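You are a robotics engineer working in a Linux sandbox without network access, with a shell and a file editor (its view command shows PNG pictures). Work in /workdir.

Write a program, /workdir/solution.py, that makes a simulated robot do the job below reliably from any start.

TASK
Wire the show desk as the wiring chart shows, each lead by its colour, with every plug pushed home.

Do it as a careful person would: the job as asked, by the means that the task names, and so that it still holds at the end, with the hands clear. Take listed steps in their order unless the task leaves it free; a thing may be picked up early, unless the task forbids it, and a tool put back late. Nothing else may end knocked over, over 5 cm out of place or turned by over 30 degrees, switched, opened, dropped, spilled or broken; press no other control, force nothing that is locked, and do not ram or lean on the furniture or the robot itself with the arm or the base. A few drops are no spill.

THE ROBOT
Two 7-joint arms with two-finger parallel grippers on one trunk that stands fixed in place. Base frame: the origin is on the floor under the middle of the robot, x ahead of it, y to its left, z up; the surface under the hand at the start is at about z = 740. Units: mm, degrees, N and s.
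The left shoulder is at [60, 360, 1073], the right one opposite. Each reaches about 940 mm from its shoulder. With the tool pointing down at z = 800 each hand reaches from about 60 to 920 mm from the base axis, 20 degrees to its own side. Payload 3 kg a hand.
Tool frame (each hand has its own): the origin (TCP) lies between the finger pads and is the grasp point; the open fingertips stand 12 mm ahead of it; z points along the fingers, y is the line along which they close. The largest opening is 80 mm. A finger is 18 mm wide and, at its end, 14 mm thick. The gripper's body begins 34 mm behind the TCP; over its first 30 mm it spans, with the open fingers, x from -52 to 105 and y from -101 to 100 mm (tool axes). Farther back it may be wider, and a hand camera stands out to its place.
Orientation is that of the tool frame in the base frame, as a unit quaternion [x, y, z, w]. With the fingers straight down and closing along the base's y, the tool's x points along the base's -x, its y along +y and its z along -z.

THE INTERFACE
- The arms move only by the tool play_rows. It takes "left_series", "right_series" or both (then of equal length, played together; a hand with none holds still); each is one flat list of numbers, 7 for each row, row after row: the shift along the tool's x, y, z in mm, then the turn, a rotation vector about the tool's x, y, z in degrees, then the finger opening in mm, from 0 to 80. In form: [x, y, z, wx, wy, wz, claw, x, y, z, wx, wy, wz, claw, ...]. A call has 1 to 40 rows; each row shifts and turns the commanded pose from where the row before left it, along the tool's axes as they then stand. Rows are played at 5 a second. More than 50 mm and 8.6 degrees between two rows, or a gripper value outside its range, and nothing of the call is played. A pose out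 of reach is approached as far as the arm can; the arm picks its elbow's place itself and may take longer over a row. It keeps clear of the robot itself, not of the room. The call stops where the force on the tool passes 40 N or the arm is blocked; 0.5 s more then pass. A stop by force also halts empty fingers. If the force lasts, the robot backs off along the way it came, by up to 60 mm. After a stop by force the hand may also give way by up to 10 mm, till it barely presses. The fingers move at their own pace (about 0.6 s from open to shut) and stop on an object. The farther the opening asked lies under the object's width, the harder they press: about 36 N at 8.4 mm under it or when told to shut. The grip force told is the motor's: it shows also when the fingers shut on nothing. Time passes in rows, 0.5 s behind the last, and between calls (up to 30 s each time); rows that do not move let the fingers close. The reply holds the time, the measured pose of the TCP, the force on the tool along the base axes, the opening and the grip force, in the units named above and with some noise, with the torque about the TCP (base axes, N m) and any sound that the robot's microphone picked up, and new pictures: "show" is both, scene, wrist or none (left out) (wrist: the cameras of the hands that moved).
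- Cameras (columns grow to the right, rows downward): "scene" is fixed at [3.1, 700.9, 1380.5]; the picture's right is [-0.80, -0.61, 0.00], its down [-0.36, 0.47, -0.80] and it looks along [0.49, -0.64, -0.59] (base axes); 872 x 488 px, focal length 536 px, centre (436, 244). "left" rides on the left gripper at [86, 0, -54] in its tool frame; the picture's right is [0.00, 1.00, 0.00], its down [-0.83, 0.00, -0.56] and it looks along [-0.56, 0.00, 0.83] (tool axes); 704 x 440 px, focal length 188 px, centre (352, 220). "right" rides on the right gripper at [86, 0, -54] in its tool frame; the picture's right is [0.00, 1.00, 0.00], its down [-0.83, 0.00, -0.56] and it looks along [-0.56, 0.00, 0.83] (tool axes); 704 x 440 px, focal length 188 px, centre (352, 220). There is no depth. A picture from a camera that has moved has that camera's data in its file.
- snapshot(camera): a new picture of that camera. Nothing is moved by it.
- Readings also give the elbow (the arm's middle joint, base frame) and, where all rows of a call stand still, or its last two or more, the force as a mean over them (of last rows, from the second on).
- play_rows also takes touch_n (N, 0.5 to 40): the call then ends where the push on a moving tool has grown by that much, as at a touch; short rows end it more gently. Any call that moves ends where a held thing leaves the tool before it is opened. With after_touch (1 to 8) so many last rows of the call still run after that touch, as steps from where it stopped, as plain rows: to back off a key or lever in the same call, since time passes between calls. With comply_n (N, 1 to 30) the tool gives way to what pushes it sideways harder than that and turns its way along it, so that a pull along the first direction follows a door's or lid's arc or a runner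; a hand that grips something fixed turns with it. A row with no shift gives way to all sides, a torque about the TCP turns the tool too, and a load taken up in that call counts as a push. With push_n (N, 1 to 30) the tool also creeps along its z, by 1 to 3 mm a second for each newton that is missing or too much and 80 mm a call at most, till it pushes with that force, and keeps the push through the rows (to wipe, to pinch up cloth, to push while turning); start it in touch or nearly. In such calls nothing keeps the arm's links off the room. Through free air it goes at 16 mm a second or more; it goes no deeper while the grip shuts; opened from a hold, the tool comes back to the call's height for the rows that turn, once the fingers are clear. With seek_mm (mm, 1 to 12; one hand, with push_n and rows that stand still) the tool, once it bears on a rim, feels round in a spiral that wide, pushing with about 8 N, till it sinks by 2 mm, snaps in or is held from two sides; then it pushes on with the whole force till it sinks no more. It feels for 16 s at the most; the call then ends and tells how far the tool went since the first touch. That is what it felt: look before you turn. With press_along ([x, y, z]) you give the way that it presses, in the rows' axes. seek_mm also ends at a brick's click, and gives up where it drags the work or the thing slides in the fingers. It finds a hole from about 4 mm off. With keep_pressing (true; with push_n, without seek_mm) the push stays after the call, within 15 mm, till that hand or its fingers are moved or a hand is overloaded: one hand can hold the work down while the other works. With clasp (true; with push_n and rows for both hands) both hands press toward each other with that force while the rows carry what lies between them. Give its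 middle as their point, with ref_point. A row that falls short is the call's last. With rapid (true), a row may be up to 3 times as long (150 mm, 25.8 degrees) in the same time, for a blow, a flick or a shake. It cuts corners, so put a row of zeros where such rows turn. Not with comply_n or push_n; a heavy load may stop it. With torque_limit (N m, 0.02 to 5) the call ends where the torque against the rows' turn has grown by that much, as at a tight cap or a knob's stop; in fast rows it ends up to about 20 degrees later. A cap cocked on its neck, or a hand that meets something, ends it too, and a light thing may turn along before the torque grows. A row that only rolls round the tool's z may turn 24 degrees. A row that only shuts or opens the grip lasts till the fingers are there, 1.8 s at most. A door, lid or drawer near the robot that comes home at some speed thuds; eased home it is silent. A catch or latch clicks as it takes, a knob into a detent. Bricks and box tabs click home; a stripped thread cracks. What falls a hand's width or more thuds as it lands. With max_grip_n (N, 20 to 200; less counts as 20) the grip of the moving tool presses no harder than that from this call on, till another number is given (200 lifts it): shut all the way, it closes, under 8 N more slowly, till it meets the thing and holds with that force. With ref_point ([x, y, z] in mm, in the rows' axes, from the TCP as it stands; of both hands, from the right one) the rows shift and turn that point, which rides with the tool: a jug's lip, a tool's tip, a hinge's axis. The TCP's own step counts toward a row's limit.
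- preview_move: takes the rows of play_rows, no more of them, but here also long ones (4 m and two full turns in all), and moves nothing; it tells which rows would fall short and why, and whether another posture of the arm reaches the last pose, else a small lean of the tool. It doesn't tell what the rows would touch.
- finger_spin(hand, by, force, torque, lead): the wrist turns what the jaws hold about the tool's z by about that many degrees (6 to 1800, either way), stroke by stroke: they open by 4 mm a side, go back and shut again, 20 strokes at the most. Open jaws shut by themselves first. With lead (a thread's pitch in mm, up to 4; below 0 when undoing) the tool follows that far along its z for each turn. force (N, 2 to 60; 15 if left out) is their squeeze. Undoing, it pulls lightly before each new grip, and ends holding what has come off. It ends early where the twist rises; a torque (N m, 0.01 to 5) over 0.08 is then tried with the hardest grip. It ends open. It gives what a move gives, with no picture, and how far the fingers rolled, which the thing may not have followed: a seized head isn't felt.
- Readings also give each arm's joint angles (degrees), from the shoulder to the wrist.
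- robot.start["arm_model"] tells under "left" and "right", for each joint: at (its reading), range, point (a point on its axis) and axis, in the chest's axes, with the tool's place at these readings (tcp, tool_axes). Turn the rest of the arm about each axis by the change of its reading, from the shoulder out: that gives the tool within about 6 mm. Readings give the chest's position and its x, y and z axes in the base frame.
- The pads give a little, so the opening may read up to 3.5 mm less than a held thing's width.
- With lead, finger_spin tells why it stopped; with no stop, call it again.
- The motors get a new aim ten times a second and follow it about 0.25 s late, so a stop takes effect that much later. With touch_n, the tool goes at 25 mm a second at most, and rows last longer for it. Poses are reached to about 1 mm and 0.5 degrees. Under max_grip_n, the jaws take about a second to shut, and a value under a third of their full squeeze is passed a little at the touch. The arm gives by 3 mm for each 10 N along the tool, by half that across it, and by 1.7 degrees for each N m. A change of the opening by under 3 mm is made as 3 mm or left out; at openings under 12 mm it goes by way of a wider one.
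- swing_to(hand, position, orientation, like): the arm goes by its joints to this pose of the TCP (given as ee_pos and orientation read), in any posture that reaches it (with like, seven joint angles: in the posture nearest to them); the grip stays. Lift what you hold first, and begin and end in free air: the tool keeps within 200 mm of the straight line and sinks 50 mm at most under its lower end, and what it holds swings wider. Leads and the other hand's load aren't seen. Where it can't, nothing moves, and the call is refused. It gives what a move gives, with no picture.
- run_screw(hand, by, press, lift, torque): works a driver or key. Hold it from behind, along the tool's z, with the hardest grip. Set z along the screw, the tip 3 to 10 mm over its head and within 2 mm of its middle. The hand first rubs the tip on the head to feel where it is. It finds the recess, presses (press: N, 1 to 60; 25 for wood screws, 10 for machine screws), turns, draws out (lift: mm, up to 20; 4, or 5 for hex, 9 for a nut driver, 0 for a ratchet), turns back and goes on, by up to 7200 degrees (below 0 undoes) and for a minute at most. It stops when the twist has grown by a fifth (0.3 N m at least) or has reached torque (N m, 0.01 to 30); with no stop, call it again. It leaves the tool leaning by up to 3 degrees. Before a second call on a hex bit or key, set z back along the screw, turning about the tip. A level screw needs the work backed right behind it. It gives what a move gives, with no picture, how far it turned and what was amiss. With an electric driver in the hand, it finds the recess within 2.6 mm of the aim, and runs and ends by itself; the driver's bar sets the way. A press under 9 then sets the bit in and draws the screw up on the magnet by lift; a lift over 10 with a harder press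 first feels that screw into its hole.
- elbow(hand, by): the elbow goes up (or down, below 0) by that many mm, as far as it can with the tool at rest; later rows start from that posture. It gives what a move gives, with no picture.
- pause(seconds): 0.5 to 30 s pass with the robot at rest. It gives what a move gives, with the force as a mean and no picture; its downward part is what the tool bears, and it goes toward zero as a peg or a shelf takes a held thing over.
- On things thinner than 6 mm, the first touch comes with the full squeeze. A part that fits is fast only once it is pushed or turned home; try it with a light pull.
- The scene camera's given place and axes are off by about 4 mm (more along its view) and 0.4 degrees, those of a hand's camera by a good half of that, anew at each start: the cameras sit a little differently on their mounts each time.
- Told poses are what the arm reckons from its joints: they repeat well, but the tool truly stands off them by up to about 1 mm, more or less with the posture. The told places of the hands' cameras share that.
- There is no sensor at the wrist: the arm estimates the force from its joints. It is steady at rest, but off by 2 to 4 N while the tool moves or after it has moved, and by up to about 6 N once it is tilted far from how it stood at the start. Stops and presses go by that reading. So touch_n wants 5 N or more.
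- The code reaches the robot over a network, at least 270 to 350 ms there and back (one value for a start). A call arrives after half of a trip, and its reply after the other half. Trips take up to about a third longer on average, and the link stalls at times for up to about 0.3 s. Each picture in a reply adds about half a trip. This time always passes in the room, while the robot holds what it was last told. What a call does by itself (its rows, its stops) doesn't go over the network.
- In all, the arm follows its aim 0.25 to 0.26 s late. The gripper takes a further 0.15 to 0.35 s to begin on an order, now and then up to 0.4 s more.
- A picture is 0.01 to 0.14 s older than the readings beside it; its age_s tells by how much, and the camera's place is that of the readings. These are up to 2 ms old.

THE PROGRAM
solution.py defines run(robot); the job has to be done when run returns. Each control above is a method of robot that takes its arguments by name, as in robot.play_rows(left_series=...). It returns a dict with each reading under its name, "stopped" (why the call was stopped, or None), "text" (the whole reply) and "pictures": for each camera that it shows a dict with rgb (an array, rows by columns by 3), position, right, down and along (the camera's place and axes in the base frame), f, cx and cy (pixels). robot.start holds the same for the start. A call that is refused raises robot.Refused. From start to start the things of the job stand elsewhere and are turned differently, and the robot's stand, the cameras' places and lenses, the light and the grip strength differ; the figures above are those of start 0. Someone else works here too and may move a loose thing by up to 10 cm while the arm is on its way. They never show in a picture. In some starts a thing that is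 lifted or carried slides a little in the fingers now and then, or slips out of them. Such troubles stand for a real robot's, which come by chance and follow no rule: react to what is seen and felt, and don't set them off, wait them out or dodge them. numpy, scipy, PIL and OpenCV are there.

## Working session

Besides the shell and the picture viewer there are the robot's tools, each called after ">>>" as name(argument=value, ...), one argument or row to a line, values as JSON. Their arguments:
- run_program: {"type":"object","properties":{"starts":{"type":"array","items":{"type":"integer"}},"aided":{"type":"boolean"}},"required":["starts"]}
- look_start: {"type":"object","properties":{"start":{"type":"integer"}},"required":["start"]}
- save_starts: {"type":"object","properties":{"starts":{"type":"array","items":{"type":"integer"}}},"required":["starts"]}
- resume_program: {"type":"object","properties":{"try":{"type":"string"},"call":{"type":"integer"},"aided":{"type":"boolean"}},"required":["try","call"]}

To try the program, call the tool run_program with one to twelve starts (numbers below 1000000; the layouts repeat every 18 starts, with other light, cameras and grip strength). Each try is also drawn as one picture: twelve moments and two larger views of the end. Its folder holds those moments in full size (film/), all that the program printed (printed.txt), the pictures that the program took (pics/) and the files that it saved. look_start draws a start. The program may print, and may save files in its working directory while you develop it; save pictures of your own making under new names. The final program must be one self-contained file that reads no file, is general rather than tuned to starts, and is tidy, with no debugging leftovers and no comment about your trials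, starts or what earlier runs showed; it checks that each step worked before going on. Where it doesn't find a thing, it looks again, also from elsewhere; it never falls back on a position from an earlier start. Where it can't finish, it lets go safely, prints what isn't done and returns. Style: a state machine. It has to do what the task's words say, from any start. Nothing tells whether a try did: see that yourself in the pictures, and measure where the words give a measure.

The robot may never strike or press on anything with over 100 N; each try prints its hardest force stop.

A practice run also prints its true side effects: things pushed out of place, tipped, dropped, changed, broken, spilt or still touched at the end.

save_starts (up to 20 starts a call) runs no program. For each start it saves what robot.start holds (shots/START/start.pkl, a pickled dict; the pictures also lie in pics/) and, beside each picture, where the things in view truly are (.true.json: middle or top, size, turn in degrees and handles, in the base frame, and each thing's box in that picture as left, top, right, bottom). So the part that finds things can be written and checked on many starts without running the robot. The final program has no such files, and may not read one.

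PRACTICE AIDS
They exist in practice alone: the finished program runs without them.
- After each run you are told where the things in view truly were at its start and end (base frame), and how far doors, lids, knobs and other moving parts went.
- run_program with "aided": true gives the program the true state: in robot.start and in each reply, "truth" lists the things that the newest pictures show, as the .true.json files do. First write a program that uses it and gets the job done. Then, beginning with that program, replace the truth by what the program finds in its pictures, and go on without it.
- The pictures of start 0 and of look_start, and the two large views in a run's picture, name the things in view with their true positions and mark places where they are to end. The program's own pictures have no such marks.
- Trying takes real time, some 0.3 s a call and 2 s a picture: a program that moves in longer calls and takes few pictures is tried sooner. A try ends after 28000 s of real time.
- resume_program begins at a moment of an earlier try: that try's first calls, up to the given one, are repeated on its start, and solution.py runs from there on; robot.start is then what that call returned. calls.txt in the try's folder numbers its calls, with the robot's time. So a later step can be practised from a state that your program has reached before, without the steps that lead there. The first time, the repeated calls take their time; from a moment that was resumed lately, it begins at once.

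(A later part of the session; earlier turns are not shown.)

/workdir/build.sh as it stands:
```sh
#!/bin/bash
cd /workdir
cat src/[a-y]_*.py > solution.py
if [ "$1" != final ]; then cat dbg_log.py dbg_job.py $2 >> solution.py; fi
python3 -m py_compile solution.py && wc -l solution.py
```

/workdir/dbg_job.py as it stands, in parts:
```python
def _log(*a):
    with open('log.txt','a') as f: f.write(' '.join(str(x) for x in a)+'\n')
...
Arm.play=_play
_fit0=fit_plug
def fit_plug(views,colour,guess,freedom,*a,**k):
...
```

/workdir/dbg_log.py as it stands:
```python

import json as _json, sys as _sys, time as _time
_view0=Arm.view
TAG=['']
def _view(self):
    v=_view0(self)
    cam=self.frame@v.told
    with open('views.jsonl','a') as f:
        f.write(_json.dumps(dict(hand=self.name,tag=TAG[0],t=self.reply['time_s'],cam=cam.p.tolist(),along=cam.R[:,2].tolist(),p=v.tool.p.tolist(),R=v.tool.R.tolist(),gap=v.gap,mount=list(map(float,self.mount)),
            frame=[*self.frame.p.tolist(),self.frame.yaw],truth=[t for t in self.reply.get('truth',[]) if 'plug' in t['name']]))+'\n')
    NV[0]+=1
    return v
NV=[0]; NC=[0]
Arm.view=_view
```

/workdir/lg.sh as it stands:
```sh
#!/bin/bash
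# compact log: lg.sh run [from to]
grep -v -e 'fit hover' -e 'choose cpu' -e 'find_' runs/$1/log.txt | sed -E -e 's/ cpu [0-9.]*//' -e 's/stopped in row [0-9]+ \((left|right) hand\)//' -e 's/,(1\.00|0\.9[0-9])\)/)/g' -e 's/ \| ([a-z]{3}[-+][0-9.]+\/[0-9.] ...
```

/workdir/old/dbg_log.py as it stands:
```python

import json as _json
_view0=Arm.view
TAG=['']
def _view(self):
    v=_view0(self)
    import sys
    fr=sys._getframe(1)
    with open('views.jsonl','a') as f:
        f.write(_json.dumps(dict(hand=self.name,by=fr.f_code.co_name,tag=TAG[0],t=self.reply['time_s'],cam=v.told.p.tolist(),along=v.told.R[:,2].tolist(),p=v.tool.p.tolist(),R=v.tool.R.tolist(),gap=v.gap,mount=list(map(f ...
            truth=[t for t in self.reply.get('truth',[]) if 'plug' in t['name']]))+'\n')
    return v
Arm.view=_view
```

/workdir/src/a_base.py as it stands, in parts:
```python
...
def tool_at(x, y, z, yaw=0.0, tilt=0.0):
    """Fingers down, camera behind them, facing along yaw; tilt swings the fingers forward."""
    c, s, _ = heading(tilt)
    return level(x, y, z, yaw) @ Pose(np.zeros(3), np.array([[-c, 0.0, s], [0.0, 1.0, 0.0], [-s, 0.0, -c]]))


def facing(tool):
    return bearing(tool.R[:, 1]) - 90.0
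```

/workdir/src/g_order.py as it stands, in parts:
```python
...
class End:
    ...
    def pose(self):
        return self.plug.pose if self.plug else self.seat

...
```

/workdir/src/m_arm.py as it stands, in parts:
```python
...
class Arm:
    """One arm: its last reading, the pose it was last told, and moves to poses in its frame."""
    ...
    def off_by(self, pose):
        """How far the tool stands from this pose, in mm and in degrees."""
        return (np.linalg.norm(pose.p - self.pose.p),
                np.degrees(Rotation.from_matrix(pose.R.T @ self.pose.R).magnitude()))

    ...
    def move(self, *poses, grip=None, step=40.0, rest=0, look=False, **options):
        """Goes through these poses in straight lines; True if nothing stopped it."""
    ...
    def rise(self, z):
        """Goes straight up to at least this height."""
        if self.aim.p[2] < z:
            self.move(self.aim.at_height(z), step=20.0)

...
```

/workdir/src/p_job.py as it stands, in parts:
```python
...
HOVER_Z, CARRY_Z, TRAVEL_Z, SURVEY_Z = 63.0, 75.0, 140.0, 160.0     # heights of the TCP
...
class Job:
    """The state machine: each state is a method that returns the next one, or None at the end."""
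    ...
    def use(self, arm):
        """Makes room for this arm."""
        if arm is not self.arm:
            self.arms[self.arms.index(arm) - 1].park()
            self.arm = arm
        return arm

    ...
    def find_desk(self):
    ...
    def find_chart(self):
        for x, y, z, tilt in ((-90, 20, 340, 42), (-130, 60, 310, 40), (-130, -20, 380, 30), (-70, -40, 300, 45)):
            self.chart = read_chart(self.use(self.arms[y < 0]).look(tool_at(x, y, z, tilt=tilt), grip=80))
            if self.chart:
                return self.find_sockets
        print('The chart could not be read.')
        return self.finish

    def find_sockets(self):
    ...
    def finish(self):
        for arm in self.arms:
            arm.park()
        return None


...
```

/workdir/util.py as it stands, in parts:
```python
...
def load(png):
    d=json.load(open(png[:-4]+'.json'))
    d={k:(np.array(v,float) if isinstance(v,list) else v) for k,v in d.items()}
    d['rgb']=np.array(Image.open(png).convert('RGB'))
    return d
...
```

>>> run_program(
  starts=[0,1,2,3,4,5,6,7,8],
  aided=true,
)

```text
start 0: the program ran to its end; ended at 958 s after 402 calls; force stops 0; side effects: none; picture: runs/007_start0/film.png
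truly, at the start (base frame, mm): yellow lead middle [346.0, 232.0, 743.0]; yellow plug middle [472.0, 252.0, 746.0], turned -95.0 degrees; yellow plug middle [467.0, 192.0, 746.0], turned -95.0 degrees; green lead middle [334.0, 414.0, 743.0]; green plug middle [464.0, 411.0, 747.0], turned -105.0 degrees; green plug middle [449.0, 353.0, 747.0], turned -105.0 degrees; red lead middle [343.0, 100.0, 743.0]; red plug middle [473.0, 115.0, 747.0], turned -97.0 degrees; red plug middle [467.0, 56.0, 747.0], turned -97.0 degrees; orange lead middle [263.0, -58.0, 743.0]; orange plug middle [392.0, -38.0, 745.0], turned -94.0 degrees; orange plug middle [382.0, -99.0, 746.0], turned -96.0 degrees; black lead middle [374.0, -117.0, 743.0]; black plug middle [500.0, -99.0, 746.0], turned -97.0 degrees; black plug middle [497.0, -160.0, 746.0], turned -96.0 degrees; blue lead middle [337.0, -372.0, 743.0]
truly, at the end (base frame, mm): yellow lead middle [426.0, 270.0, 752.0]; yellow plug middle [530.0, 397.0, 771.0], turned -89.0 degrees; yellow plug middle [530.0, 140.0, 772.0], turned -90.0 degrees; green lead middle [425.0, 224.0, 754.0]; green plug middle [532.0, 351.0, 772.0], turned -90.0 degrees; green plug middle [532.0, 102.0, 772.0], turned -90.0 degrees; red lead middle [423.0, 161.0, 755.0]; red plug middle [541.0, 260.0, 772.0], turned -90.0 degrees; red plug middle [541.0, 64.0, 772.0], turned -90.0 degrees; orange lead middle [414.0, -69.0, 755.0]; orange plug middle [530.0, 26.0, 772.0], turned -88.0 degrees; orange plug middle [530.0, -164.0, 772.0], turned -91.0 degrees; black lead middle [422.0, -135.0, 754.0]; black plug middle [531.0, -12.0, 772.0], turned -90.0 degrees; black plug middle [531.0, -255.0, 772.0], turned -90.0 degrees; blue lead middle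 [424.0, -217.0, 757.0]
left: ['Ym', 'Yd']

start 1: the program ran to its end; ended at 954 s after 386 calls; force stops 0; side effects: none; picture: runs/007_start1/film.png
truly, at the start (base frame, mm): yellow lead middle [386.0, 191.0, 744.0]; yellow plug middle [508.0, 209.0, 746.0], turned -97.0 degrees; yellow plug middle [513.0, 150.0, 746.0], turned -93.0 degrees; green lead middle [363.0, 262.0, 744.0]; green plug middle [490.0, 310.0, 747.0], turned -79.0 degrees; green plug middle [485.0, 253.0, 747.0], turned -82.0 degrees; red lead middle [398.0, -25.0, 743.0]; red plug middle [502.0, 56.0, 747.0], turned -65.0 degrees; red plug middle [527.0, 2.0, 747.0], turned -65.0 degrees; orange lead middle [313.0, -148.0, 744.0]; orange plug middle [447.0, -145.0, 746.0], turned -102.0 degrees; orange plug middle [421.0, -202.0, 747.0], turned -99.0 degrees; black lead middle [408.0, -154.0, 744.0]; black plug middle [507.0, -70.0, 746.0], turned -62.0 degrees; black plug middle [532.0, -125.0, 746.0], turned -64.0 degrees; blue lead middle [425.0, -259.0, 743.0]
truly, at the end (base frame, mm): yellow lead middle [484.0, 201.0, 758.0]; yellow plug middle [580.0, 346.0, 772.0], turned -88.0 degrees; yellow plug middle [580.0, 90.0, 772.0], turned -89.0 degrees; green lead middle [506.0, 253.0, 773.0]; green plug middle [581.0, 300.0, 772.0], turned -88.0 degrees; green plug middle [538.0, 255.0, 757.0], turned -22.0 degrees; red lead middle [473.0, 111.0, 756.0]; red plug middle [591.0, 210.0, 772.0], turned -90.0 degrees; red plug middle [591.0, 14.0, 772.0], turned -90.0 degrees; orange lead middle [465.0, -123.0, 754.0]; orange plug middle [580.0, -24.0, 772.0], turned -89.0 degrees; orange plug middle [580.0, -215.0, 772.0], turned -90.0 degrees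; black lead middle [473.0, -180.0, 755.0]; black plug middle [581.0, -62.0, 772.0], turned -90.0 degrees; black plug middle [581.0, -305.0, 772.0], turned -90.0 degrees; blue lead middle [474.0, -266.0, 755.0]
left: ['Yd', 'Gm', 'Rm', 'Rd']

start 2: the program ran to its end; ended at 542 s after 219 calls; force stops 0; side effects: none; picture: runs/007_start2/film.png
truly, at the start (base frame, mm): yellow lead middle [404.0, 132.0, 743.0]; yellow plug middle [523.0, 179.0, 746.0], turned -82.0 degrees; yellow plug middle [532.0, 120.0, 746.0], turned -82.0 degrees; green lead middle [314.0, 254.0, 743.0]; green plug middle [433.0, 306.0, 747.0], turned -80.0 degrees; green plug middle [444.0, 247.0, 747.0], turned -80.0 degrees; red lead middle [363.0, 35.0, 744.0]; red plug middle [490.0, 76.0, 747.0], turned -83.0 degrees; red plug middle [491.0, 14.0, 747.0], turned -88.0 degrees; orange lead middle [326.0, -247.0, 745.0]; orange plug middle [414.0, -154.0, 746.0], turned -59.0 degrees; orange plug middle [447.0, -205.0, 746.0], turned -56.0 degrees; black lead middle [380.0, -42.0, 743.0]; black plug middle [508.0, -42.0, 746.0], turned -103.0 degrees; black plug middle [495.0, -101.0, 746.0], turned -104.0 degrees; blue lead middle [397.0, -240.0, 743.0]
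truly, at the end (base frame, mm): yellow lead middle [476.0, 213.0, 756.0]; yellow plug middle [580.0, 347.0, 772.0], turned -90.0 degrees; yellow plug middle [580.0, 90.0, 772.0], turned -90.0 degrees; green lead middle [476.0, 190.0, 756.0]; green plug middle [582.0, 301.0, 772.0], turned -90.0 degrees; green plug middle [582.0, 52.0, 772.0], turned -90.0 degrees; red lead middle [474.0, 110.0, 755.0]; red plug middle [591.0, 210.0, 772.0], turned -90.0 degrees; red plug middle [591.0, 14.0, 772.0], turned -90.0 degrees; orange lead middle [465.0, -122.0, 754.0]; orange plug middle [580.0, -24.0, 772.0], turned -89.0 degrees; orange plug middle [580.0, -214.0, 772.0], turned -91.0 degrees; black lead middle [471.0, -180.0, 757.0]; black plug middle [581.0, -62.0, 772.0], turned -90.0 degrees; black plug middle [581.0, -304.0, 772.0], turned -92.0 degrees; blue lead middle [474.0, -266.0, 755.0]
left: []

start 3: the program ran to its end; ended at 564 s after 218 calls; force stops 0; side effects: none; picture: runs/007_start3/film.png
truly, at the start (base frame, mm): yellow lead middle [349.0, 195.0, 743.0]; yellow plug middle [477.0, 200.0, 746.0], turned -101.0 degrees; yellow plug middle [465.0, 141.0, 746.0], turned -101.0 degrees; green lead middle [285.0, 316.0, 743.0]; green plug middle [415.0, 303.0, 747.0], turned -109.0 degrees; green plug middle [395.0, 246.0, 747.0], turned -109.0 degrees; red lead middle [314.0, 76.0, 743.0]; red plug middle [446.0, 75.0, 747.0], turned -104.0 degrees; red plug middle [432.0, 17.0, 747.0], turned -103.0 degrees; orange lead middle [340.0, -218.0, 743.0]; orange plug middle [453.0, -159.0, 745.0], turned -76.0 degrees; orange plug middle [468.0, -217.0, 745.0], turned -76.0 degrees; black lead middle [349.0, -66.0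, 743.0]; black plug middle [470.0, -23.0, 746.0], turned -84.0 degrees; black plug middle [477.0, -83.0, 746.0], turned -84.0 degrees; blue lead middle [336.0, -419.0, 743.0]
truly, at the end (base frame, mm): yellow lead middle [426.0, 220.0, 754.0]; yellow plug middle [530.0, 347.0, 772.0], turned -90.0 degrees; yellow plug middle [530.0, 90.0, 773.0], turned -90.0 degrees; green lead middle [422.0, 177.0, 757.0]; green plug middle [532.0, 301.0, 772.0], turned -90.0 degrees; green plug middle [532.0, 52.0, 772.0], turned -91.0 degrees; red lead middle [423.0, 112.0, 756.0]; red plug middle [541.0, 210.0, 772.0], turned -90.0 degrees; red plug middle [541.0, 14.0, 772.0], turned -90.0 degrees; orange lead middle [419.0, -136.0, 754.0]; orange plug middle [530.0, -24.0, 772.0], turned -90.0 degrees; orange plug middle [530.0, -215.0, 772.0], turned -90.0 degrees; black lead middle [423.0, -172.0, 755.0]; black plug middle [531.0, -62.0, 772.0], turned -90.0 degrees; black plug middle [530.0, -304.0, 771.0], turned -92.0 degrees; blue lead middle [424.0, -268.0, 757.0]
left: []

start 4: the program ran to its end; ended at 597 s after 228 calls; force stops 0; side effects: none; picture: runs/007_start4/film.png
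truly, at the start (base frame, mm): yellow lead middle [534.0, 148.0, 743.0]; yellow plug middle [657.0, 113.0, 746.0], turned -119.0 degrees; yellow plug middle [628.0, 61.0, 746.0], turned -119.0 degrees; green lead middle [477.0, 268.0, 743.0]; green plug middle [602.0, 307.0, 747.0], turned -86.0 degrees; green plug middle [606.0, 247.0, 747.0], turned -86.0 degrees; red lead middle [510.0, 20.0, 743.0]; red plug middle [639.0, -6.0, 747.0], turned -115.0 degrees; red plug middle [613.0, -61.0, 747.0], turned -115.0 degrees; orange lead middle [437.0, -325.0, 743.0]; orange plug middle [537.0, -244.0, 745.0], turned -65.0 degrees; orange plug middle [563.0, -299.0, 745.0], turned -65.0 degrees; black lead middle [501.0, -196.0, 743.0]; black plug middle [620.0, -148.0, 746.0], turned -82.0 degrees; black plug middle [629.0, -208.0, 746.0], turned -82.0 degrees; blue lead middle [495.0, -489.0, 743.0]
truly, at the end (base frame, mm): yellow lead middle [582.0, 151.0, 756.0]; yellow plug middle [680.0, 297.0, 773.0], turned -89.0 degrees; yellow plug middle [680.0, 40.0, 772.0], turned -89.0 degrees; green lead middle [572.0, 123.0, 755.0]; green plug middle [682.0, 251.0, 772.0], turned -88.0 degrees; green plug middle [682.0, 3.0, 772.0], turned -92.0 degrees; red lead middle [582.0, 90.0, 756.0]; red plug middle [690.0, 160.0, 772.0], turned -90.0 degrees; red plug middle [691.0, -36.0, 772.0], turned -90.0 degrees; orange lead middle [565.0, -172.0, 754.0]; orange plug middle [680.0, -74.0, 772.0], turned -89.0 degrees; orange plug middle [681.0, -265.0, 772.0], turned -90.0 degrees; black lead middle [572.0, -230.0, 755.0]; black plug middle [681.0, -112.0, 772.0], turned -90.0 degrees; black plug middle [681.0, -355.0, 772.0], turned -90.0 degrees; blue lead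 middle [574.0, -317.0, 756.0]
left: []

start 5: the program ran to its end; ended at 712 s after 276 calls; force stops 0; side effects: none; picture: runs/007_start5/film.png
truly, at the start (base frame, mm): yellow lead middle [332.0, 117.0, 744.0]; yellow plug middle [440.0, 187.0, 746.0], turned -70.0 degrees; yellow plug middle [458.0, 131.0, 746.0], turned -75.0 degrees; green lead middle [422.0, 337.0, 743.0]; green plug middle [548.0, 367.0, 747.0], turned -90.0 degrees; green plug middle [548.0, 307.0, 747.0], turned -90.0 degrees; red lead middle [352.0, 69.0, 745.0]; red plug middle [481.0, 54.0, 747.0], turned -105.0 degrees; red plug middle [467.0, 9.0, 747.0], turned -105.0 degrees; orange lead middle [371.0, -157.0, 743.0]; orange plug middle [498.0, -168.0, 745.0], turned -108.0 degrees; orange plug middle [479.0, -225.0, 745.0], turned -108.0 degrees; black lead middle [371.0, -33.0, 743.0]; black plug middle [499.0, -44.0, 746.0], turned -109.0 degrees; black plug middle [479.0, -101.0, 746.0], turned -109.0 degrees; blue lead middle [409.0, -342.0, 743.0]
truly, at the end (base frame, mm): yellow lead middle [478.0, 206.0, 754.0]; yellow plug middle [580.0, 347.0, 772.0], turned -89.0 degrees; yellow plug middle [580.0, 90.0, 772.0], turned -90.0 degrees; green lead middle [475.0, 186.0, 755.0]; green plug middle [582.0, 301.0, 772.0], turned -90.0 degrees; green plug middle [582.0, 53.0, 772.0], turned -92.0 degrees; red lead middle [489.0, 124.0, 774.0]; red plug middle [591.0, 210.0, 772.0], turned 90.0 degrees; red plug middle [591.0, 14.0, 772.0], turned 90.0 degrees; orange lead middle [465.0, -123.0, 754.0]; orange plug middle [580.0, -24.0, 772.0], turned -89.0 degrees; orange plug middle [581.0, -215.0, 772.0], turned -90.0 degrees; black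 lead middle [472.0, -181.0, 758.0]; black plug middle [581.0, -62.0, 772.0], turned -90.0 degrees; black plug middle [580.0, -305.0, 773.0], turned -90.0 degrees; blue lead middle [474.0, -267.0, 756.0]
left: []

start 6: the program ran to its end; ended at 552 s after 216 calls; force stops 0; side effects: none; picture: runs/007_start6/film.png
truly, at the start (base frame, mm): yellow lead middle [463.0, 291.0, 743.0]; yellow plug middle [589.0, 315.0, 746.0], turned -93.0 degrees; yellow plug middle [586.0, 255.0, 746.0], turned -93.0 degrees; green lead middle [423.0, 429.0, 743.0]; green plug middle [553.0, 421.0, 747.0], turned -107.0 degrees; green plug middle [535.0, 363.0, 747.0], turned -107.0 degrees; red lead middle [466.0, 125.0, 743.0]; red plug middle [593.0, 155.0, 747.0], turned -90.0 degrees; red plug middle [593.0, 95.0, 747.0], turned -90.0 degrees; orange lead middle [385.0, -143.0, 744.0]; orange plug middle [504.0, -98.0, 746.0], turned -86.0 degrees; orange plug middle [514.0, -159.0, 745.0], turned -81.0 degrees; black lead middle [436.0, -75.0, 743.0]; black plug middle [537.0, 7.0, 746.0], turned -64.0 degrees; black plug middle [560.0, -49.0, 746.0], turned -64.0 degrees; blue lead middle [456.0, -278.0, 743.0]
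truly, at the end (base frame, mm): yellow lead middle [525.0, 313.0, 756.0]; yellow plug middle [630.0, 447.0, 772.0], turned -88.0 degrees; yellow plug middle [630.0, 191.0, 772.0], turned -91.0 degrees; green lead middle [526.0, 290.0, 756.0]; green plug middle [632.0, 401.0, 772.0], turned -90.0 degrees; green plug middle [632.0, 152.0, 772.0], turned -90.0 degrees; red lead middle [524.0, 210.0, 755.0]; red plug middle [641.0, 310.0, 772.0], turned -90.0 degrees; red plug middle [641.0, 114.0, 772.0], turned -90.0 degrees; orange lead middle [518.0, -35.0, 754.0]; orange plug middle [630.0, 76.0, 772.0], turned -90.0 degrees; orange plug middle [630.0, -115.0, 772.0], turned -90.0 degrees; black lead middle [523.0, -72.0, 755.0]; black plug middle [631.0, 38.0, 772.0], turned -90.0 degrees; black plug middle [631.0, -205.0, 772.0], turned -90.0 degrees; blue lead middle [524.0, -168.0, 757.0]
left: []

start 7: the program ran to its end; ended at 1211 s after 463 calls; force stops 0; side effects: none; picture: runs/007_start7/film.png
truly, at the start (base frame, mm): yellow lead middle [353.0, 236.0, 744.0]; yellow plug middle [483.0, 223.0, 746.0], turned -103.0 degrees; yellow plug middle [460.0, 171.0, 746.0], turned -107.0 degrees; green lead middle [357.0, 303.0, 744.0]; green plug middle [462.0, 377.0, 747.0], turned -67.0 degrees; green plug middle [487.0, 322.0, 747.0], turned -70.0 degrees; red lead middle [343.0, 112.0, 745.0]; red plug middle [462.0, 148.0, 749.0], turned 115.0 degrees; red plug middle [466.0, 95.0, 747.0], turned 76.0 degrees; orange lead middle [388.0, -136.0, 743.0]; orange plug middle [516.0, -145.0, 745.0], turned -108.0 degrees; orange plug middle [497.0, -202.0, 745.0], turned -108.0 degrees; black lead middle [419.0, -1.0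, 743.0]; black plug middle [547.0, -6.0, 746.0], turned -106.0 degrees; black plug middle [532.0, -64.0, 746.0], turned -106.0 degrees; blue lead middle [380.0, -232.0, 743.0]
truly, at the end (base frame, mm): yellow lead middle [475.0, 268.0, 755.0]; yellow plug middle [580.0, 397.0, 772.0], turned -90.0 degrees; yellow plug middle [580.0, 140.0, 772.0], turned -90.0 degrees; green lead middle [452.0, 341.0, 750.0]; green plug middle [582.0, 350.0, 772.0], turned -88.0 degrees; green plug middle [489.0, 436.0, 749.0], turned 0.0 degrees; red lead middle [349.0, 428.0, 744.0]; red plug middle [370.0, 290.0, 749.0], turned 8.0 degrees; red plug middle [350.0, 321.0, 748.0], turned -14.0 degrees; orange lead middle [465.0, -73.0, 753.0]; orange plug middle [580.0, 26.0, 772.0], turned -90.0 degrees; orange plug middle [580.0, -165.0, 772.0], turned -90.0 degrees; black lead middle [472.0, -130.0, 757.0]; black plug middle [581.0, -12.0, 772.0], turned -90.0 degrees; black plug middle [581.0, -255.0, 772.0], turned -90.0 degrees; blue lead middle [474.0, -218.0, 755.0]
left: ['Gm', 'Rm', 'Rd']

start 8: the program ran to its end; ended at 726 s after 280 calls; force stops 0; side effects: none; picture: runs/007_start8/film.png
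truly, at the start (base frame, mm): yellow lead middle [375.0, 98.0, 743.0]; yellow plug middle [501.0, 122.0, 746.0], turned -93.0 degrees; yellow plug middle [498.0, 62.0, 746.0], turned -93.0 degrees; green lead middle [361.0, 310.0, 743.0]; green plug middle [488.0, 280.0, 747.0], turned -117.0 degrees; green plug middle [461.0, 226.0, 747.0], turned -117.0 degrees; red lead middle [373.0, -41.0, 743.0]; red plug middle [495.0, 6.0, 747.0], turned -82.0 degrees; red plug middle [503.0, -53.0, 747.0], turned -82.0 degrees; orange lead middle [319.0, -161.0, 743.0]; orange plug middle [445.0, -139.0, 745.0], turned -94.0 degrees; orange plug middle [441.0, -199.0, 745.0], turned -94.0 degrees; black lead middle [431.0, -169.0, 744.0]; black plug middle [552.0, -129.0, 746.0], turned -88.0 degrees; black plug middle [554.0, -190.0, 746.0], turned -88.0 degrees; blue lead middle [368.0, -326.0, 743.0]
truly, at the end (base frame, mm): yellow lead middle [474.0, 162.0, 757.0]; yellow plug middle [580.0, 297.0, 772.0], turned -89.0 degrees; yellow plug middle [580.0, 40.0, 772.0], turned -90.0 degrees; green lead middle [475.0, 137.0, 756.0]; green plug middle [582.0, 251.0, 772.0], turned -90.0 degrees; green plug middle [582.0, 2.0, 773.0], turned -91.0 degrees; red lead middle [437.0, -54.0, 749.0]; red plug middle [457.0, 76.0, 748.0], turned -28.0 degrees; red plug middle [591.0, -36.0, 772.0], turned -90.0 degrees; orange lead middle [465.0, -176.0, 757.0]; orange plug middle [580.0, -74.0, 772.0], turned -90.0 degrees; orange plug middle [580.0, -264.0, 772.0], turned -91.0 degrees; black lead middle [462.0, -172.0, 749.0]; black plug middle [581.0, -112.0, 771.0], turned -89.0 degrees; black plug middle [574.0, -185.0, 746.0], turned -60.0 degrees; blue lead middle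 [474.0, -315.0, 756.0]
left: ['Rd', 'Kd']
```

```bash
cd /workdir && ls runs && ./lg.sh 007_start0 | grep -v -e 'fit hand' -e ' pick tcp' | sed -E 's/ ! [0-9.]+ \[[^]]*\] F \[[^]]*\] gap/ !/' | awk 'NR>0' | grep -e Y -e '!' -e push | tail -n 60 | cut -c1-190
```

```text
002_start0
003_start0
004_start0
004_start10
004_start13
004_start6
004_start7
004_start8
005_start0
005_start4
005_start8
006_start0
006_start14
006_start4
006_start8
007_start0
007_start1
007_start2
007_start3
007_start4
007_start5
007_start6
007_start7
007_start8
 ! short 722.3 [-79.2 363. 89.8] [235.7 31.8]
 ! short 723.5 [-79.7 358.7 89.5] [356.3 31.6]
723.5 survey v147 Ym(-13,136,32.2,1) Yd(-15,393,32.1,1) Gm(-78,288,7.7,3) Gd(-14,346,32.1,2) Rm? Rd(-14,256,32.5,1)
723.5 choose Yd try8 at [-18.3 393.1 39.2] yaw 1 tilt 8 gap 30 cost 0.00 | Gm:X
 ! short 727.6 [-73.6 363.5 93.8] [67.4 10.7]
 ! 29.8 [": TOUCH
 ! short 733.4 [-28.1 387.6 60. ] [30. 0.8]
 ! short 734.5 [-29.7 388.2 67.7] [22.4 0.1]
 ! short 736.1 [-30.1 388.5 68.1] [97.4 27.3]
 ! short 737.3 [-33.9 384.5 69.5] [224.5 27.4]
 ! short 738.5 [-35.3 381.2 69.6] [324.2 27.4]
738.5 survey v151 Ym(-13,135,32.0,-0) Yd(-14,393,30.4,-0) Gm(-77,285,5.4,5) Gd(-14,346,31.1,1,0.84) Rm? Rd(-14,256,32.1,5) -> survey
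 ! short 742.1 [-35.9 381.2 78.9] [11.1 0.7]
 ! short 743.1 [-37.5 381.4 78.7] [97.5 28.1]
 ! short 744.5 [-41.7 379.6 80.2] [190.9 27.6]
 ! short 745.8 [-43. 376.3 80.3] [260.8 27.8]
745.8 survey v154 Ym(-13,134,31.7,1) Yd(-15,393,31.4,0) Gm(-77,286,6.0,5) Gd(-14,346,31.3,1,0.84) Rm? Rd(-13,256,32.0,1) -> survey
 ! short 750.2 [-44.4 376.1 89. ] [105.2 28.3]
 ! short 751.4 [-47.7 372.7 88.9] [257.3 28.2]
 ! short 752.6 [-48.2 368.6 89.1] [365.7 28.2]
752.6 survey v157 Ym(-13,135,32.0,1) Yd(-16,393,31.9,0) Gm(-78,287,7.7,3) Gd(-15,346,32.1,1) Rm(-13,60,32.1,-0) Rd(-14,256,32.3,0)
 ! short 756.3 [-47.4 367.8 91.3] [43.4 2.6]
 ! short 759.8 [-27.5 353.1 52.4] [18.6 1.5]
 ! short 760.8 [-29. 353.6 60.8] [29.2 0.8]
 ! short 761.8 [-29.9 353.4 68. ] [22. 0.5]
 ! short 763.5 [-30.4 354.7 68.2] [93.1 28.2]
 ! short 764.8 [-33.9 351.9 69.5] [201.1 28.2]
 ! short 766.0 [-34.7 349. 69.6] [293.5 28.2]
766.0 survey v161 Ym(-13,135,32.0,0) Yd(-14,393,30.8,1,0.88) Gm(-78,287,6.7,4) Gd(-14,346,31.6,2) Rm? Rd(-13,256,32.0,2) -> survey
 ! short 769.7 [-36.2 350.1 78.3] [11.8 0.9]
 ! short 770.8 [-36.8 350.9 79.3] [112.9 28.9]
 ! short 772.0 [-40.2 350. 79.4] [178. 28.6]
 ! short 773.2 [-41.4 346.5 80.3] [233.2 28.6]
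773.2 survey v164 Ym(-13,136,32.2,1) Yd(-14,393,31.4,2) Gm(-78,288,8.0,3) Gd(-15,346,32.3,2) Rm(-14,60,32.3,0) Rd(-14,256,32.6,1)
 ! 2.4 ['the right forearm leant on something, up to 6 N', ": TOUCH
 ! short 790.1 [-147.6 358. 88.5] [3.1 0.2]
798.0 survey v167 Ym(-14,136,32.7,-0) Yd(-13,393,30.7,-1) Gm(-78,287,9.6,7) Gd(-14,347,31.5,0) Rm(-14,60,32.9,-0) Rd(-13,256,32.2,0)
 ! 15.2 ['the left : [0.8, 0.5, 0.7]', ': sank; ']
 ! short 815.9 [-16.7 347.4 37.8] [6.1 0.2]
815.9 push tcp [-16.7 347.4 37.8] yaw -0.2 tilt 6.5 gap 15.2 standoff -0.8
 ! short 819.2 [-10.4 347. 88.9] [6.4 0. ]
826.5 survey v171 Ym(-14,136,32.7,-1) Yd(-14,393,30.9,-0) Gm(-78,287,9.7,8) Gd= Rm(-14,60,33.1,-0) Rd(-14,256,32.3,-0)
 ! 13.8 ['the left : [0.2, -0.4, -0.2]', ': sank; ']
 ! short 843.6 [-16.8 59.7 38.8] [6.5 0.3]
843.6 push tcp [-16.8 59.7 38.8] yaw 0.3 tilt 7.3 gap 13.8 standoff -0.5
 ! short 847.4 [-10.5 59.3 90. ] [6.3 0.2]
853.6 survey v175 Ym(-14,136,32.8,-1) Yd(-14,393,30.7,-0) Gm(-78,287,9.7,7) Gd= Rm= Rd(-14,256,32.2,0)
 ! 13.8 ['the left : [0.2, 0.6, 0.1]', ': sank; ']
 ! short 870.8 [-16.7 256.2 37. ] [6.3 0.3]
870.8 push tcp [-16.7 256.2 37. ] yaw -0.7 tilt 7.3 gap 13.8 standoff -0.7
 ! short 874.1 [-10.6 256.6 89.6] [6.1 0.1]
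882.9 survey v179 Ym(-14,136,32.9,-1) Yd(-14,393,31.1,-0) Gm(-78,287,9.8,7) Gd= Rm= Rd=
907.7 survey v182 Ym(-14,136,32.4,-1) Yd(-14,393,30.7,0) Gm(-109,283,8.7,-0) Gd= Rm= Rd=
 ! 15.2 ['the left : [9.2, 0.3, 0.6]', 'heard: snap', ': sank; ']
932.9 push tcp [-16.8 97.9 37.5] yaw -0.1 tilt 14.8 gap 15.2 standoff -0.9
942.8 survey v187 Ym(-14,136,33.0,-1) Yd(-14,393,31.0,1) Gm= Gd= Rm= Rd=
 ! 80.0 ['the right forearm leant on something, up to 88 N', ': the arm was blocked (forearm on something outside); ']
 ! 80.0 ['the right forearm leant on something, up to 81 N', ': the arm was blocked (forearm on something outside); ']
 ! 80.0 ['the right forearm leant on something, up to 154 N', ': the arm was blocked; ']
END ['Ym', 'Yd']
```

```bash
cd /workdir && for s in 0 1 2 3 4 5 6 7 8; do echo "== $s: short $(grep -c '! short' runs/007_start$s/log.txt) leant $(grep -c 'leant' runs/007_start$s/log.txt)"; grep -e 'leant' -e '! short' runs/007_start$s/log.txt | head -3 | cut -c1-200; done; n=$(grep -n -m1 -e leant -e '! short.*\[[0-9][0-9]' runs/007_start0/log.txt | cut -d: -f1); sed -n "$((n-8)),$((n+12))p" runs/007_start0/log.txt | cut -c1-220; tail -8 runs/007_start0/log.txt | cut -c1-220; cat runs/007_start0/printed.txt | tail -5
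```

```text
== 0: short 113 leant 26
     ! 511.3 [ -98.3 -142.2  160.2] F [-0.4, -0.9, -0.1] gap 80.0 ['the right forearm leant on something, up to 105 N', 'stopped in row 4 (right hand): the arm was blocked (forearm on something outsid
     ! 512.6 [ -99.6 -142.2  160.7] F [1.0, -1.8, 0.0] gap 80.0 ['the right forearm leant on something, up to 34 N', 'stopped in row 2 (right hand): the arm was blocked; ']
     ! 515.1 [-100.  -141.8  163. ] F [1.3, 0.1, -1.3] gap 80.0 ['the right forearm leant on something, up to 23 N', 'stopped in row 2 (right hand): the arm was blocked; ']
== 1: short 86 leant 2
     ! short 231.1 [-172.7  382.2   88.2] [3.3 0.6]
     ! 674.2 [-173.5 -348.4  308.9] F [-2.2, -0.7, 1.4] gap 80.0 ['the right forearm leant on something, up to 71 N', 'stopped in row 11 (right hand): the arm was blocked; ']
     ! short 702.0 [-155.8  342.8  109.4] [123.  19.]
== 2: short 0 leant 0
== 3: short 0 leant 0
== 4: short 2 leant 0
     ! short 101.5 [-12.  256.3  90.9] [5. 0.]
     ! short 536.0 [-153.   213.4  160.7] [3.5 0.3]
== 5: short 3 leant 0
     ! short 177.5 [-143.2  243.3   74.1] [11.2  0.6]
     ! short 179.1 [-143.4  243.3   71.4] [52.9  0.6]
     ! short 512.3 [ -10.6 -261.3   90.2] [6.  0.4]
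== 6: short 1 leant 0
     ! short 473.3 [ -45.5 -358.   162.6] [3.3 0.3]
== 7: short 10 leant 8
     ! 57.2 [-167.4 -384.3  304. ] F [-0.8, -1.7, -3.5] gap 80.1 ['the right forearm leant on something, up to 40 N', 'stopped in row 12 (right hand): the arm was blocked; ']
     ! 59.1 [-92.6 375.3 215.4] F [1.9, 1.6, 0.4] gap 80.1 ['the right forearm leant on something, up to 101 N', 'stopped in row 6 (right hand): the arm was blocked; ']
     ! 61.2 [-151.4  213.3  160.4] F [-0.3, 0.1, -0.1] gap 80.1 ['the right forearm leant on something, up to 9 N']
== 8: short 14 leant 0
     ! short 388.9 [-139.7  165.5  141.8] [79.7  3.2]
     ! short 390.4 [-139.6  166.6  140. ] [126.3   3.3]
     ! short 403.6 [-152.   143.9  142.6] [82.8  6.2]
466.9 push tcp [ -16.7 -348.7   40.8] yaw -0.2 tilt 6.8 gap 20.0 standoff 0.3 -> let_go
476.3 survey v76 Om= Od= Km= Kd= Bm(-110,-290,6.9,19,1.00) Bd= | ora-0.6/1.00/1.00 ora-0.5/1.00/1.00 bla-0.3/0.84/0.99 bla-0.2/0.97/0.91 blu-0.3/1.00/1.00 cpu 1.9 -> choose
476.3 choose Bm try1 at [-112.9 -291.4   14.3] yaw 19 tilt 8 gap 30 cost 0.00 | Gm:X cpu 0.1 -> pick
     fit hover [-0.8 -0.5 -0.1] [ 0.5  0.2 -0.1] m 1.00 v 79
487.2 pick tcp [-113.3 -291.    13.9] yaw 19.0 tilt 7.7 gap 20.0 -> lift
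     fit hand [ 0.5  0.3 -1.2] [-0.2 -0.1  0.7] m 1.00 v 80
     ! 503.7 [-17.5 -92.1  40.6] F [0.1, -0.6, 0.3] gap 20.0 ['the right : [7.0, -0.5, 0.5]', 'heard: snap', 'stopped in row 10 (right hand): sank; ']
503.7 push tcp [-17.5 -92.1  40.6] yaw -0.4 tilt 6.2 gap 20.0 standoff 0.0 -> let_go
     ! 511.3 [ -98.3 -142.2  160.2] F [-0.4, -0.9, -0.1] gap 80.0 ['the right forearm leant on something, up to 105 N', 'stopped in row 4 (right hand): the arm was blocked (forearm on something outside); ']
     ! 512.6 [ -99.6 -142.2  160.7] F [1.0, -1.8, 0.0] gap 80.0 ['the right forearm leant on something, up to 34 N', 'stopped in row 2 (right hand): the arm was blocked; ']
512.6 survey v81 Om= Od= Km= Kd= Bm= Bd= | ora-1.6/0.99/1.00 ora-1.0/0.99/1.00 bla-0.6/0.96/1.00 bla-0.7/1.00/0.90 blu-1.6/1.00/1.00 blu-1.1/0.99/1.00 cpu 1.2 -> choose
     ! 515.1 [-100.  -141.8  163. ] F [1.3, 0.1, -1.3] gap 80.0 ['the right forearm leant on something, up to 23 N', 'stopped in row 2 (right hand): the arm was blocked; ']
285.1 choose cpu 0.1 -> survey
     ! 518.0 [-44.5 358.6 159.7] F [0.8, 0.7, -0.6] gap 80.0 ['the right forearm leant on something, up to 18 N']
     ! 520.2 [-150.7  213.5  160.2] F [0.4, 0.1, 0.3] gap 80.0 ['the right forearm leant on something, up to 10 N']
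     ! 522.4 [-44.7  68.6 159.6] F [0.7, -1.9, -0.4] gap 80.0 ['the right forearm leant on something, up to 15 N']
522.4 survey v84 Ym= Yd= Gm(-24,294,9.3,31,1.00) Gd= Rm= Rd= | yel+0.1/0.99/1.00 yel+0.9/1.00/1.00 gre-0.3/0.01/0.00 gre+0.3/1.00/1.00 red+0.3/1.00/1.00 red+0.2/1.00/1.00 cpu 1.3 -> choose
522.4 choose Gm try2 at [-115.6  269.1   14.3] yaw -1 tilt 8 gap 14 cost 0.28 TUG to [-172.2  325.7   21.3] | Gm:X cpu 0.3 -> tug
     ! 527.5 [-116.2  267.5   63.5] F [1.0, 0.0, 0.3] gap 14.0 ['the right forearm leant on something, up to 17 N']
     ! 530.3 [-115.5  269.1   13.6] F [0.7, -1.2, 0.7] gap 14.0 ['the right forearm leant on something, up to 8 N']
     ! 532.0 [-115.6  269.2   13.7] F [0.6, -1.1, 0.8] gap 2.6 ['the right forearm leant on something, up to 5 N']
515.1 choose cpu 0.0 -> survey
     ! 951.6 [-105.2 -145.9  160.6] F [-0.5, -1.1, 0.9] gap 80.0 ['the right forearm leant on something, up to 88 N', 'stopped in row 5 (right hand): the arm was blocked (forearm on something outside); ']
     ! 953.8 [-100.6 -165.   160.6] F [1.3, -1.0, 0.6] gap 80.0 ['the right forearm leant on something, up to 81 N', 'stopped in row 2 (right hand): the arm was blocked (forearm on something outside); ']
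953.8 survey v190 Om= Od= Km= Kd= Bm= Bd= | ora-0.8/1.00/1.00 ora-0.9/1.00/1.00 bla-0.3/0.92/1.00 bla-0.3/1.00/0.92 blu-1.2/0.99/1.00 blu-0.9/1.00/1.00 cpu 1.1 -> choose
953.8 choose cpu 0.0 -> finish
     ! 958.0 [-107.  -172.   221.5] F [0.2, -0.8, 1.9] gap 80.0 ['the right forearm leant on something, up to 154 N', 'stopped in row 4 (right hand): the arm was blocked; ']
958.0 finish -> None
END ['Ym', 'Yd']
left: ['Ym', 'Yd']
```

View /workdir/runs/007_start0/film.png

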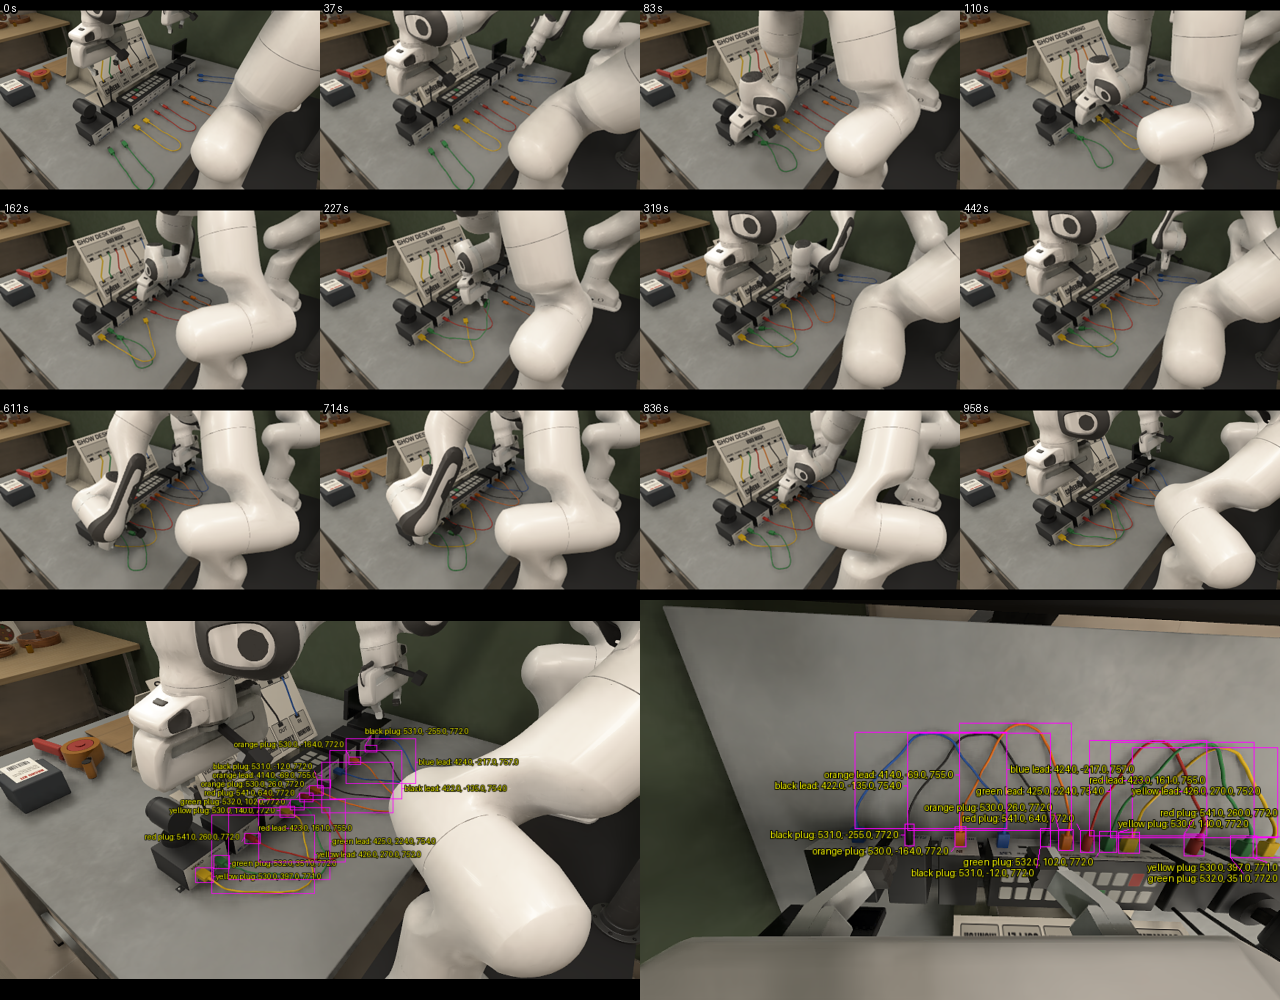

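```bash
cd /workdir && head -5 runs/007_start0/calls.txt | cut -c1-400; python3 - <<'EOF'
import pickle,numpy as np,json
np.set_printoptions(precision=1,suppress=True,linewidth=200)
d=pickle.load(open('shots/0/start.pkl','rb'))
print([k for k in d])
print(json.dumps(d['arm_model']['right'])[:1500])
print(json.dumps(d['arm_model']['left'])[:1500])
for s in range(18):
    d=pickle.load(open(f'shots/{s}/start.pkl','rb'))
    print(s,d['right_joint angles'],d['right_elbow'],d['left_elbow'],d['chest position'])
EOF
ls runs/007_start0/pics | head -5; cat runs/007_start0/pics/$(ls runs/007_start0/pics | grep json | sed -n 30p) | head -c 600
```

```text
1 3.6 s play_rows
2 6.3 s play_rows
3 8.3 s play_rows
4 10.0 s play_rows
5 12.0 s play_rows
['stopped', 'text', 'time_s', 'left_ee_pos', 'left_orientation', 'left_force', 'left_torque', 'left_finger_gap', 'left_finger_force', 'left_joint angles', 'left_elbow', 'right_ee_pos', 'right_orientation', 'right_force', 'right_torque', 'right_finger_gap', 'right_finger_force', 'right_joint angles', 'right_elbow', 'chest position', 'chest axes', 'pictures', 'arm_model']
{"at": [19.96, -4.04, 4.77, 122.15, 0.37, 61.85, 24.55], "range": [[-164.0, 164.0], [-99.0, 99.0], [-164.0, 164.0], [6.0, 174.0], [-164.0, 164.0], [-33.0, 179.0], [-209.0, 119.0]], "point": [[60.0, -360.0, 0.0], [60.0, -360.0, 0.0], [39.1, -367.6, 315.2], [113.8, -333.2, 321.0], [457.0, -175.8, 212.7], [457.0, -175.8, 212.7], [537.1, -139.3, 105.8]], "axis": [[0.0, 0.0, 1.0], [-0.3414, 0.9399, 0.0], [-0.0662, -0.024, 0.9975], [-0.4182, 0.9084, -0.0059], [0.8022, 0.3663, -0.4715], [-0.4154, 0.9096, -0.0002], [0.0004, 0.0, -1.0]], "slides": [false, false, false, false, false, false, false], "tcp": [537.2, -139.3, 5.8], "tool_axes": [[-1.0, 0.0, -0.0004], [0.0, 1.0, 0.0], [0.0004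, 0.0, -1.0]]}
{"at": [0.37, -13.99, 4.35, 135.35, 1.24, 58.61, 3.96], "range": [[-164.0, 164.0], [-99.0, 99.0], [-164.0, 164.0], [6.0, 174.0], [-164.0, 164.0], [-33.0, 179.0], [-209.0, 119.0]], "point": [[60.0, 360.0, 0.0], [60.0, 360.0, 0.0], [-16.4, 360.5, 306.6], [63.4, 353.7, 326.5], [433.2, 326.4, 196.9], [433.2, 326.4, 196.9], [520.9, 320.3, 89.9]], "axis": [[0.0, 0.0, -1.0], [0.0065, 1.0, 0.0], [0.2417, -0.0016, -0.9704], [0.08, 0.9966, 0.0183], [-0.8516, 0.0588, 0.5209], [0.0688, 0.9976, -0.0001], [0.0001, 0.0001, 1.0]], "slides": [false, false, false, false, false, false, false], "tcp": [520.9, 320.3, -10.1], "tool_axes": [[-1.0, -0.0003, 0.0001], [-0.0003, 1.0, -0.0001], [-0.0001, -0.0001, -1.0]]}
0 [20.0, -4.0, 4.8, 122.2, 0.4, 61.8, 24.5] [114.0, -332.9, 1394.0] [62.8, 353.9, 1400.1] [-0.2, 0.2, 1073.0]
1 [12.8, 9.5, 4.2, 110.3, -0.8, 60.1, 17.4] [188.8, -324.0, 1370.9] [32.0, 352.8, 1398.2] [0.2, 0.0, 1072.9]
2 [11.7, -3.4, 4.8, 122.0, 0.3, 61.4, 16.3] [121.0, -340.1, 1393.0] [97.9, 340.9, 1397.0] [0.0, -0.0, 1072.7]
3 [9.6, 3.6, 5.2, 117.8, -0.4, 58.6, 15.0] [159.2, -336.0, 1383.0] [72.8, 351.0, 1399.1] [0.1, 0.1, 1073.1]
4 [0.1, -3.2, -0.3, 118.2, 0.0, 64.9, -0.1] [125.0, -360.1, 1392.8] [165.9, 337.1, 1381.1] [0.0, -0.1, 1072.9]
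5 [15.9, -11.3, 6.7, 140.0, 1.7, 51.2, 21.4] [74.9, -346.1, 1398.8] [69.9, 349.1, 1399.2] [-0.1, -0.1, 1073.1]
6 [12.8, 13.6, 4.2, 97.3, -1.1, 69.1, 17.3] [209.1, -320.1, 1360.8] [33.9, 356.0, 1399.1] [-0.0, 0.0, 1073.1]
7 [10.6, 12.1, 4.5, 112.7, -1.2, 55.2, 15.6] [203.1, -326.8, 1364.9] [15.9, 354.9, 1397.0] [0.1, -0.2, 1072.9]
8 [8.0, -0.4, 4.8, 113.8, 0.0, 66.6, 12.8] [137.9, -342.1, 1389.8] [165.0, 318.9, 1380.0] [-0.0, 0.1, 1073.0]
9 [18.0, -3.6, 4.7, 121.0, 0.3, 62.6, 22.5] [117.1, -333.9, 1394.3] [1.0, 357.1, 1393.9] [0.0, 0.0, 1073.0]
10 [23.6, 0.9, 7.4, 126.1, -0.1, 53.0, 31.0] [134.9, -316.1, 1388.1] [54.0, 352.9, 1398.9] [-0.1, -0.0, 1073.0]
11 [8.0, 6.2, 5.1, 112.3, -0.6, 61.5, 13.3] [174.0, -336.9, 1377.9] [1.9, 356.9, 1393.9] [-0.1, 0.1, 1072.9]
12 [1.4, -1.5, 1.3, 118.5, 0.0, 63.0, 2.7] [134.0, -356.2, 1391.0] [116.0, 329.9, 1393.0] [0.1, 0.1, 1073.1]
13 [6.2, -24.6, 5.5, 139.0, 2.5, 65.5, 10.1] [2.9, -358.1, 1395.2] [154.9, 322.2, 1383.0] [0.1, -0.1, 1072.9]
14 [-2.3, -7.2, 0.7, 133.4, 0.1, 53.8, -1.4] [102.2, -361.1, 1397.2] [103.9, 338.0, 1395.9] [0.1, 0.0, 1073.1]
15 [2.1, -9.4, 0.3, 124.3, 0.0, 65.1, 2.3] [90.2, -358.1, 1398.1] [81.9, 344.0, 1398.0] [-0.0, -0.1, 1073.0]
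16 [16.5, -4.7, 5.0, 133.3, 0.5, 51.4, 21.1] [112.0, -337.1, 1394.9] [143.1, 337.8, 1387.9] [-0.1, -0.0, 1073.1]
17 [19.3, -9.6, 5.6, 130.5, 1.1, 59.1, 24.2] [84.1, -343.0, 1398.0] [117.1, 349.0, 1394.1] [-0.0, 0.0, 1073.0]
000_left.json
000_left.png
000_right.json
000_right.png
000_scene.json
{"position": [434.8, 365.3, 978.1], "right": [-0.0065, 1.0, -0.0019], "down": [0.9603, 0.0068, 0.2789], "along": [0.279, 0.0, -0.9603], "f": 187.6, "cx": 352.0, "cy": 220.0, "age_s": 0.013}
```

```bash
cd /workdir && python3 - <<'EOF'
s=open('dbg_job.py').read()
s=s.replace("""_fit0=fit_plug""","""_note0=Arm._note
def _note(self,reply):
    _note0(self,reply)
    with open('joints.txt','a') as f: f.write(f"{reply['time_s']} {self.name[0]} {TAG[0].split(' ')[0]} {np.array(reply[self.name+'_ee_pos']).round()} t{-self.pose.pitch:.0f} y{facing(self.pose):.0f} q {np.array(reply[self.name+'_joint angles']).round()} e {np.array(reply[self.name+'_elbow']).round()}\\n".replace('. ',' ').replace('.]',']'))
Arm._note=_note
_fit0=fit_plug""",1)
open('dbg_job.py','w').write(s)
EOF
cat > exp_elbow.py <<'EOF'

def run(robot):
    J=Job(robot); J.find_desk(); J.find_chart(); J.find_sockets()
    for arm in J.arms[::-1]:
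        TAG[0]='elbow'
        def up():
            r=robot.elbow(hand=arm.name,by=300); arm._note(r); _log(r['text'][-300:].replace('\n',' | '))
        up()
        TAG[0]='use'; J.use(arm); s=arm.side
        for k,(py,sy,yaw) in enumerate(((100,250,20),(250,100,-30),(330,350,0),(40,-20,30))):
            TAG[0]='survey'
            sp=[tool_at(x,y*s,SURVEY_Z,tilt=-18) for x,y in ((-45,70),(-150,215),(-45,360))]
            if arm.off_by(sp[0])[0]>arm.off_by(sp[-1])[0]: sp.reverse()
            for p in sp: arm.move(p,rest=1)
            if k==2:
                TAG[0]='elbow'; up()
            TAG[0]='pick'; arm.move(tool_at(-150,py*s,140,yaw,8),tool_at(-150,py*s,40,yaw,8),step=30)
            TAG[0]='carry'; arm.move(tool_at(-150,py*s,80,yaw,8),tool_at(-110,sy*s,80,0,-25),step=20)
            TAG[0]='line'; arm.move(tool_at(-60,sy*s,75,0,8),tool_at(-60,sy*s,45,0,8),step=20); arm.rise(90)
        TAG[0]='elbow'; up()
    J.finish()
EOF
./build.sh dbg exp_elbow.py
```

```text
1431 solution.py
```

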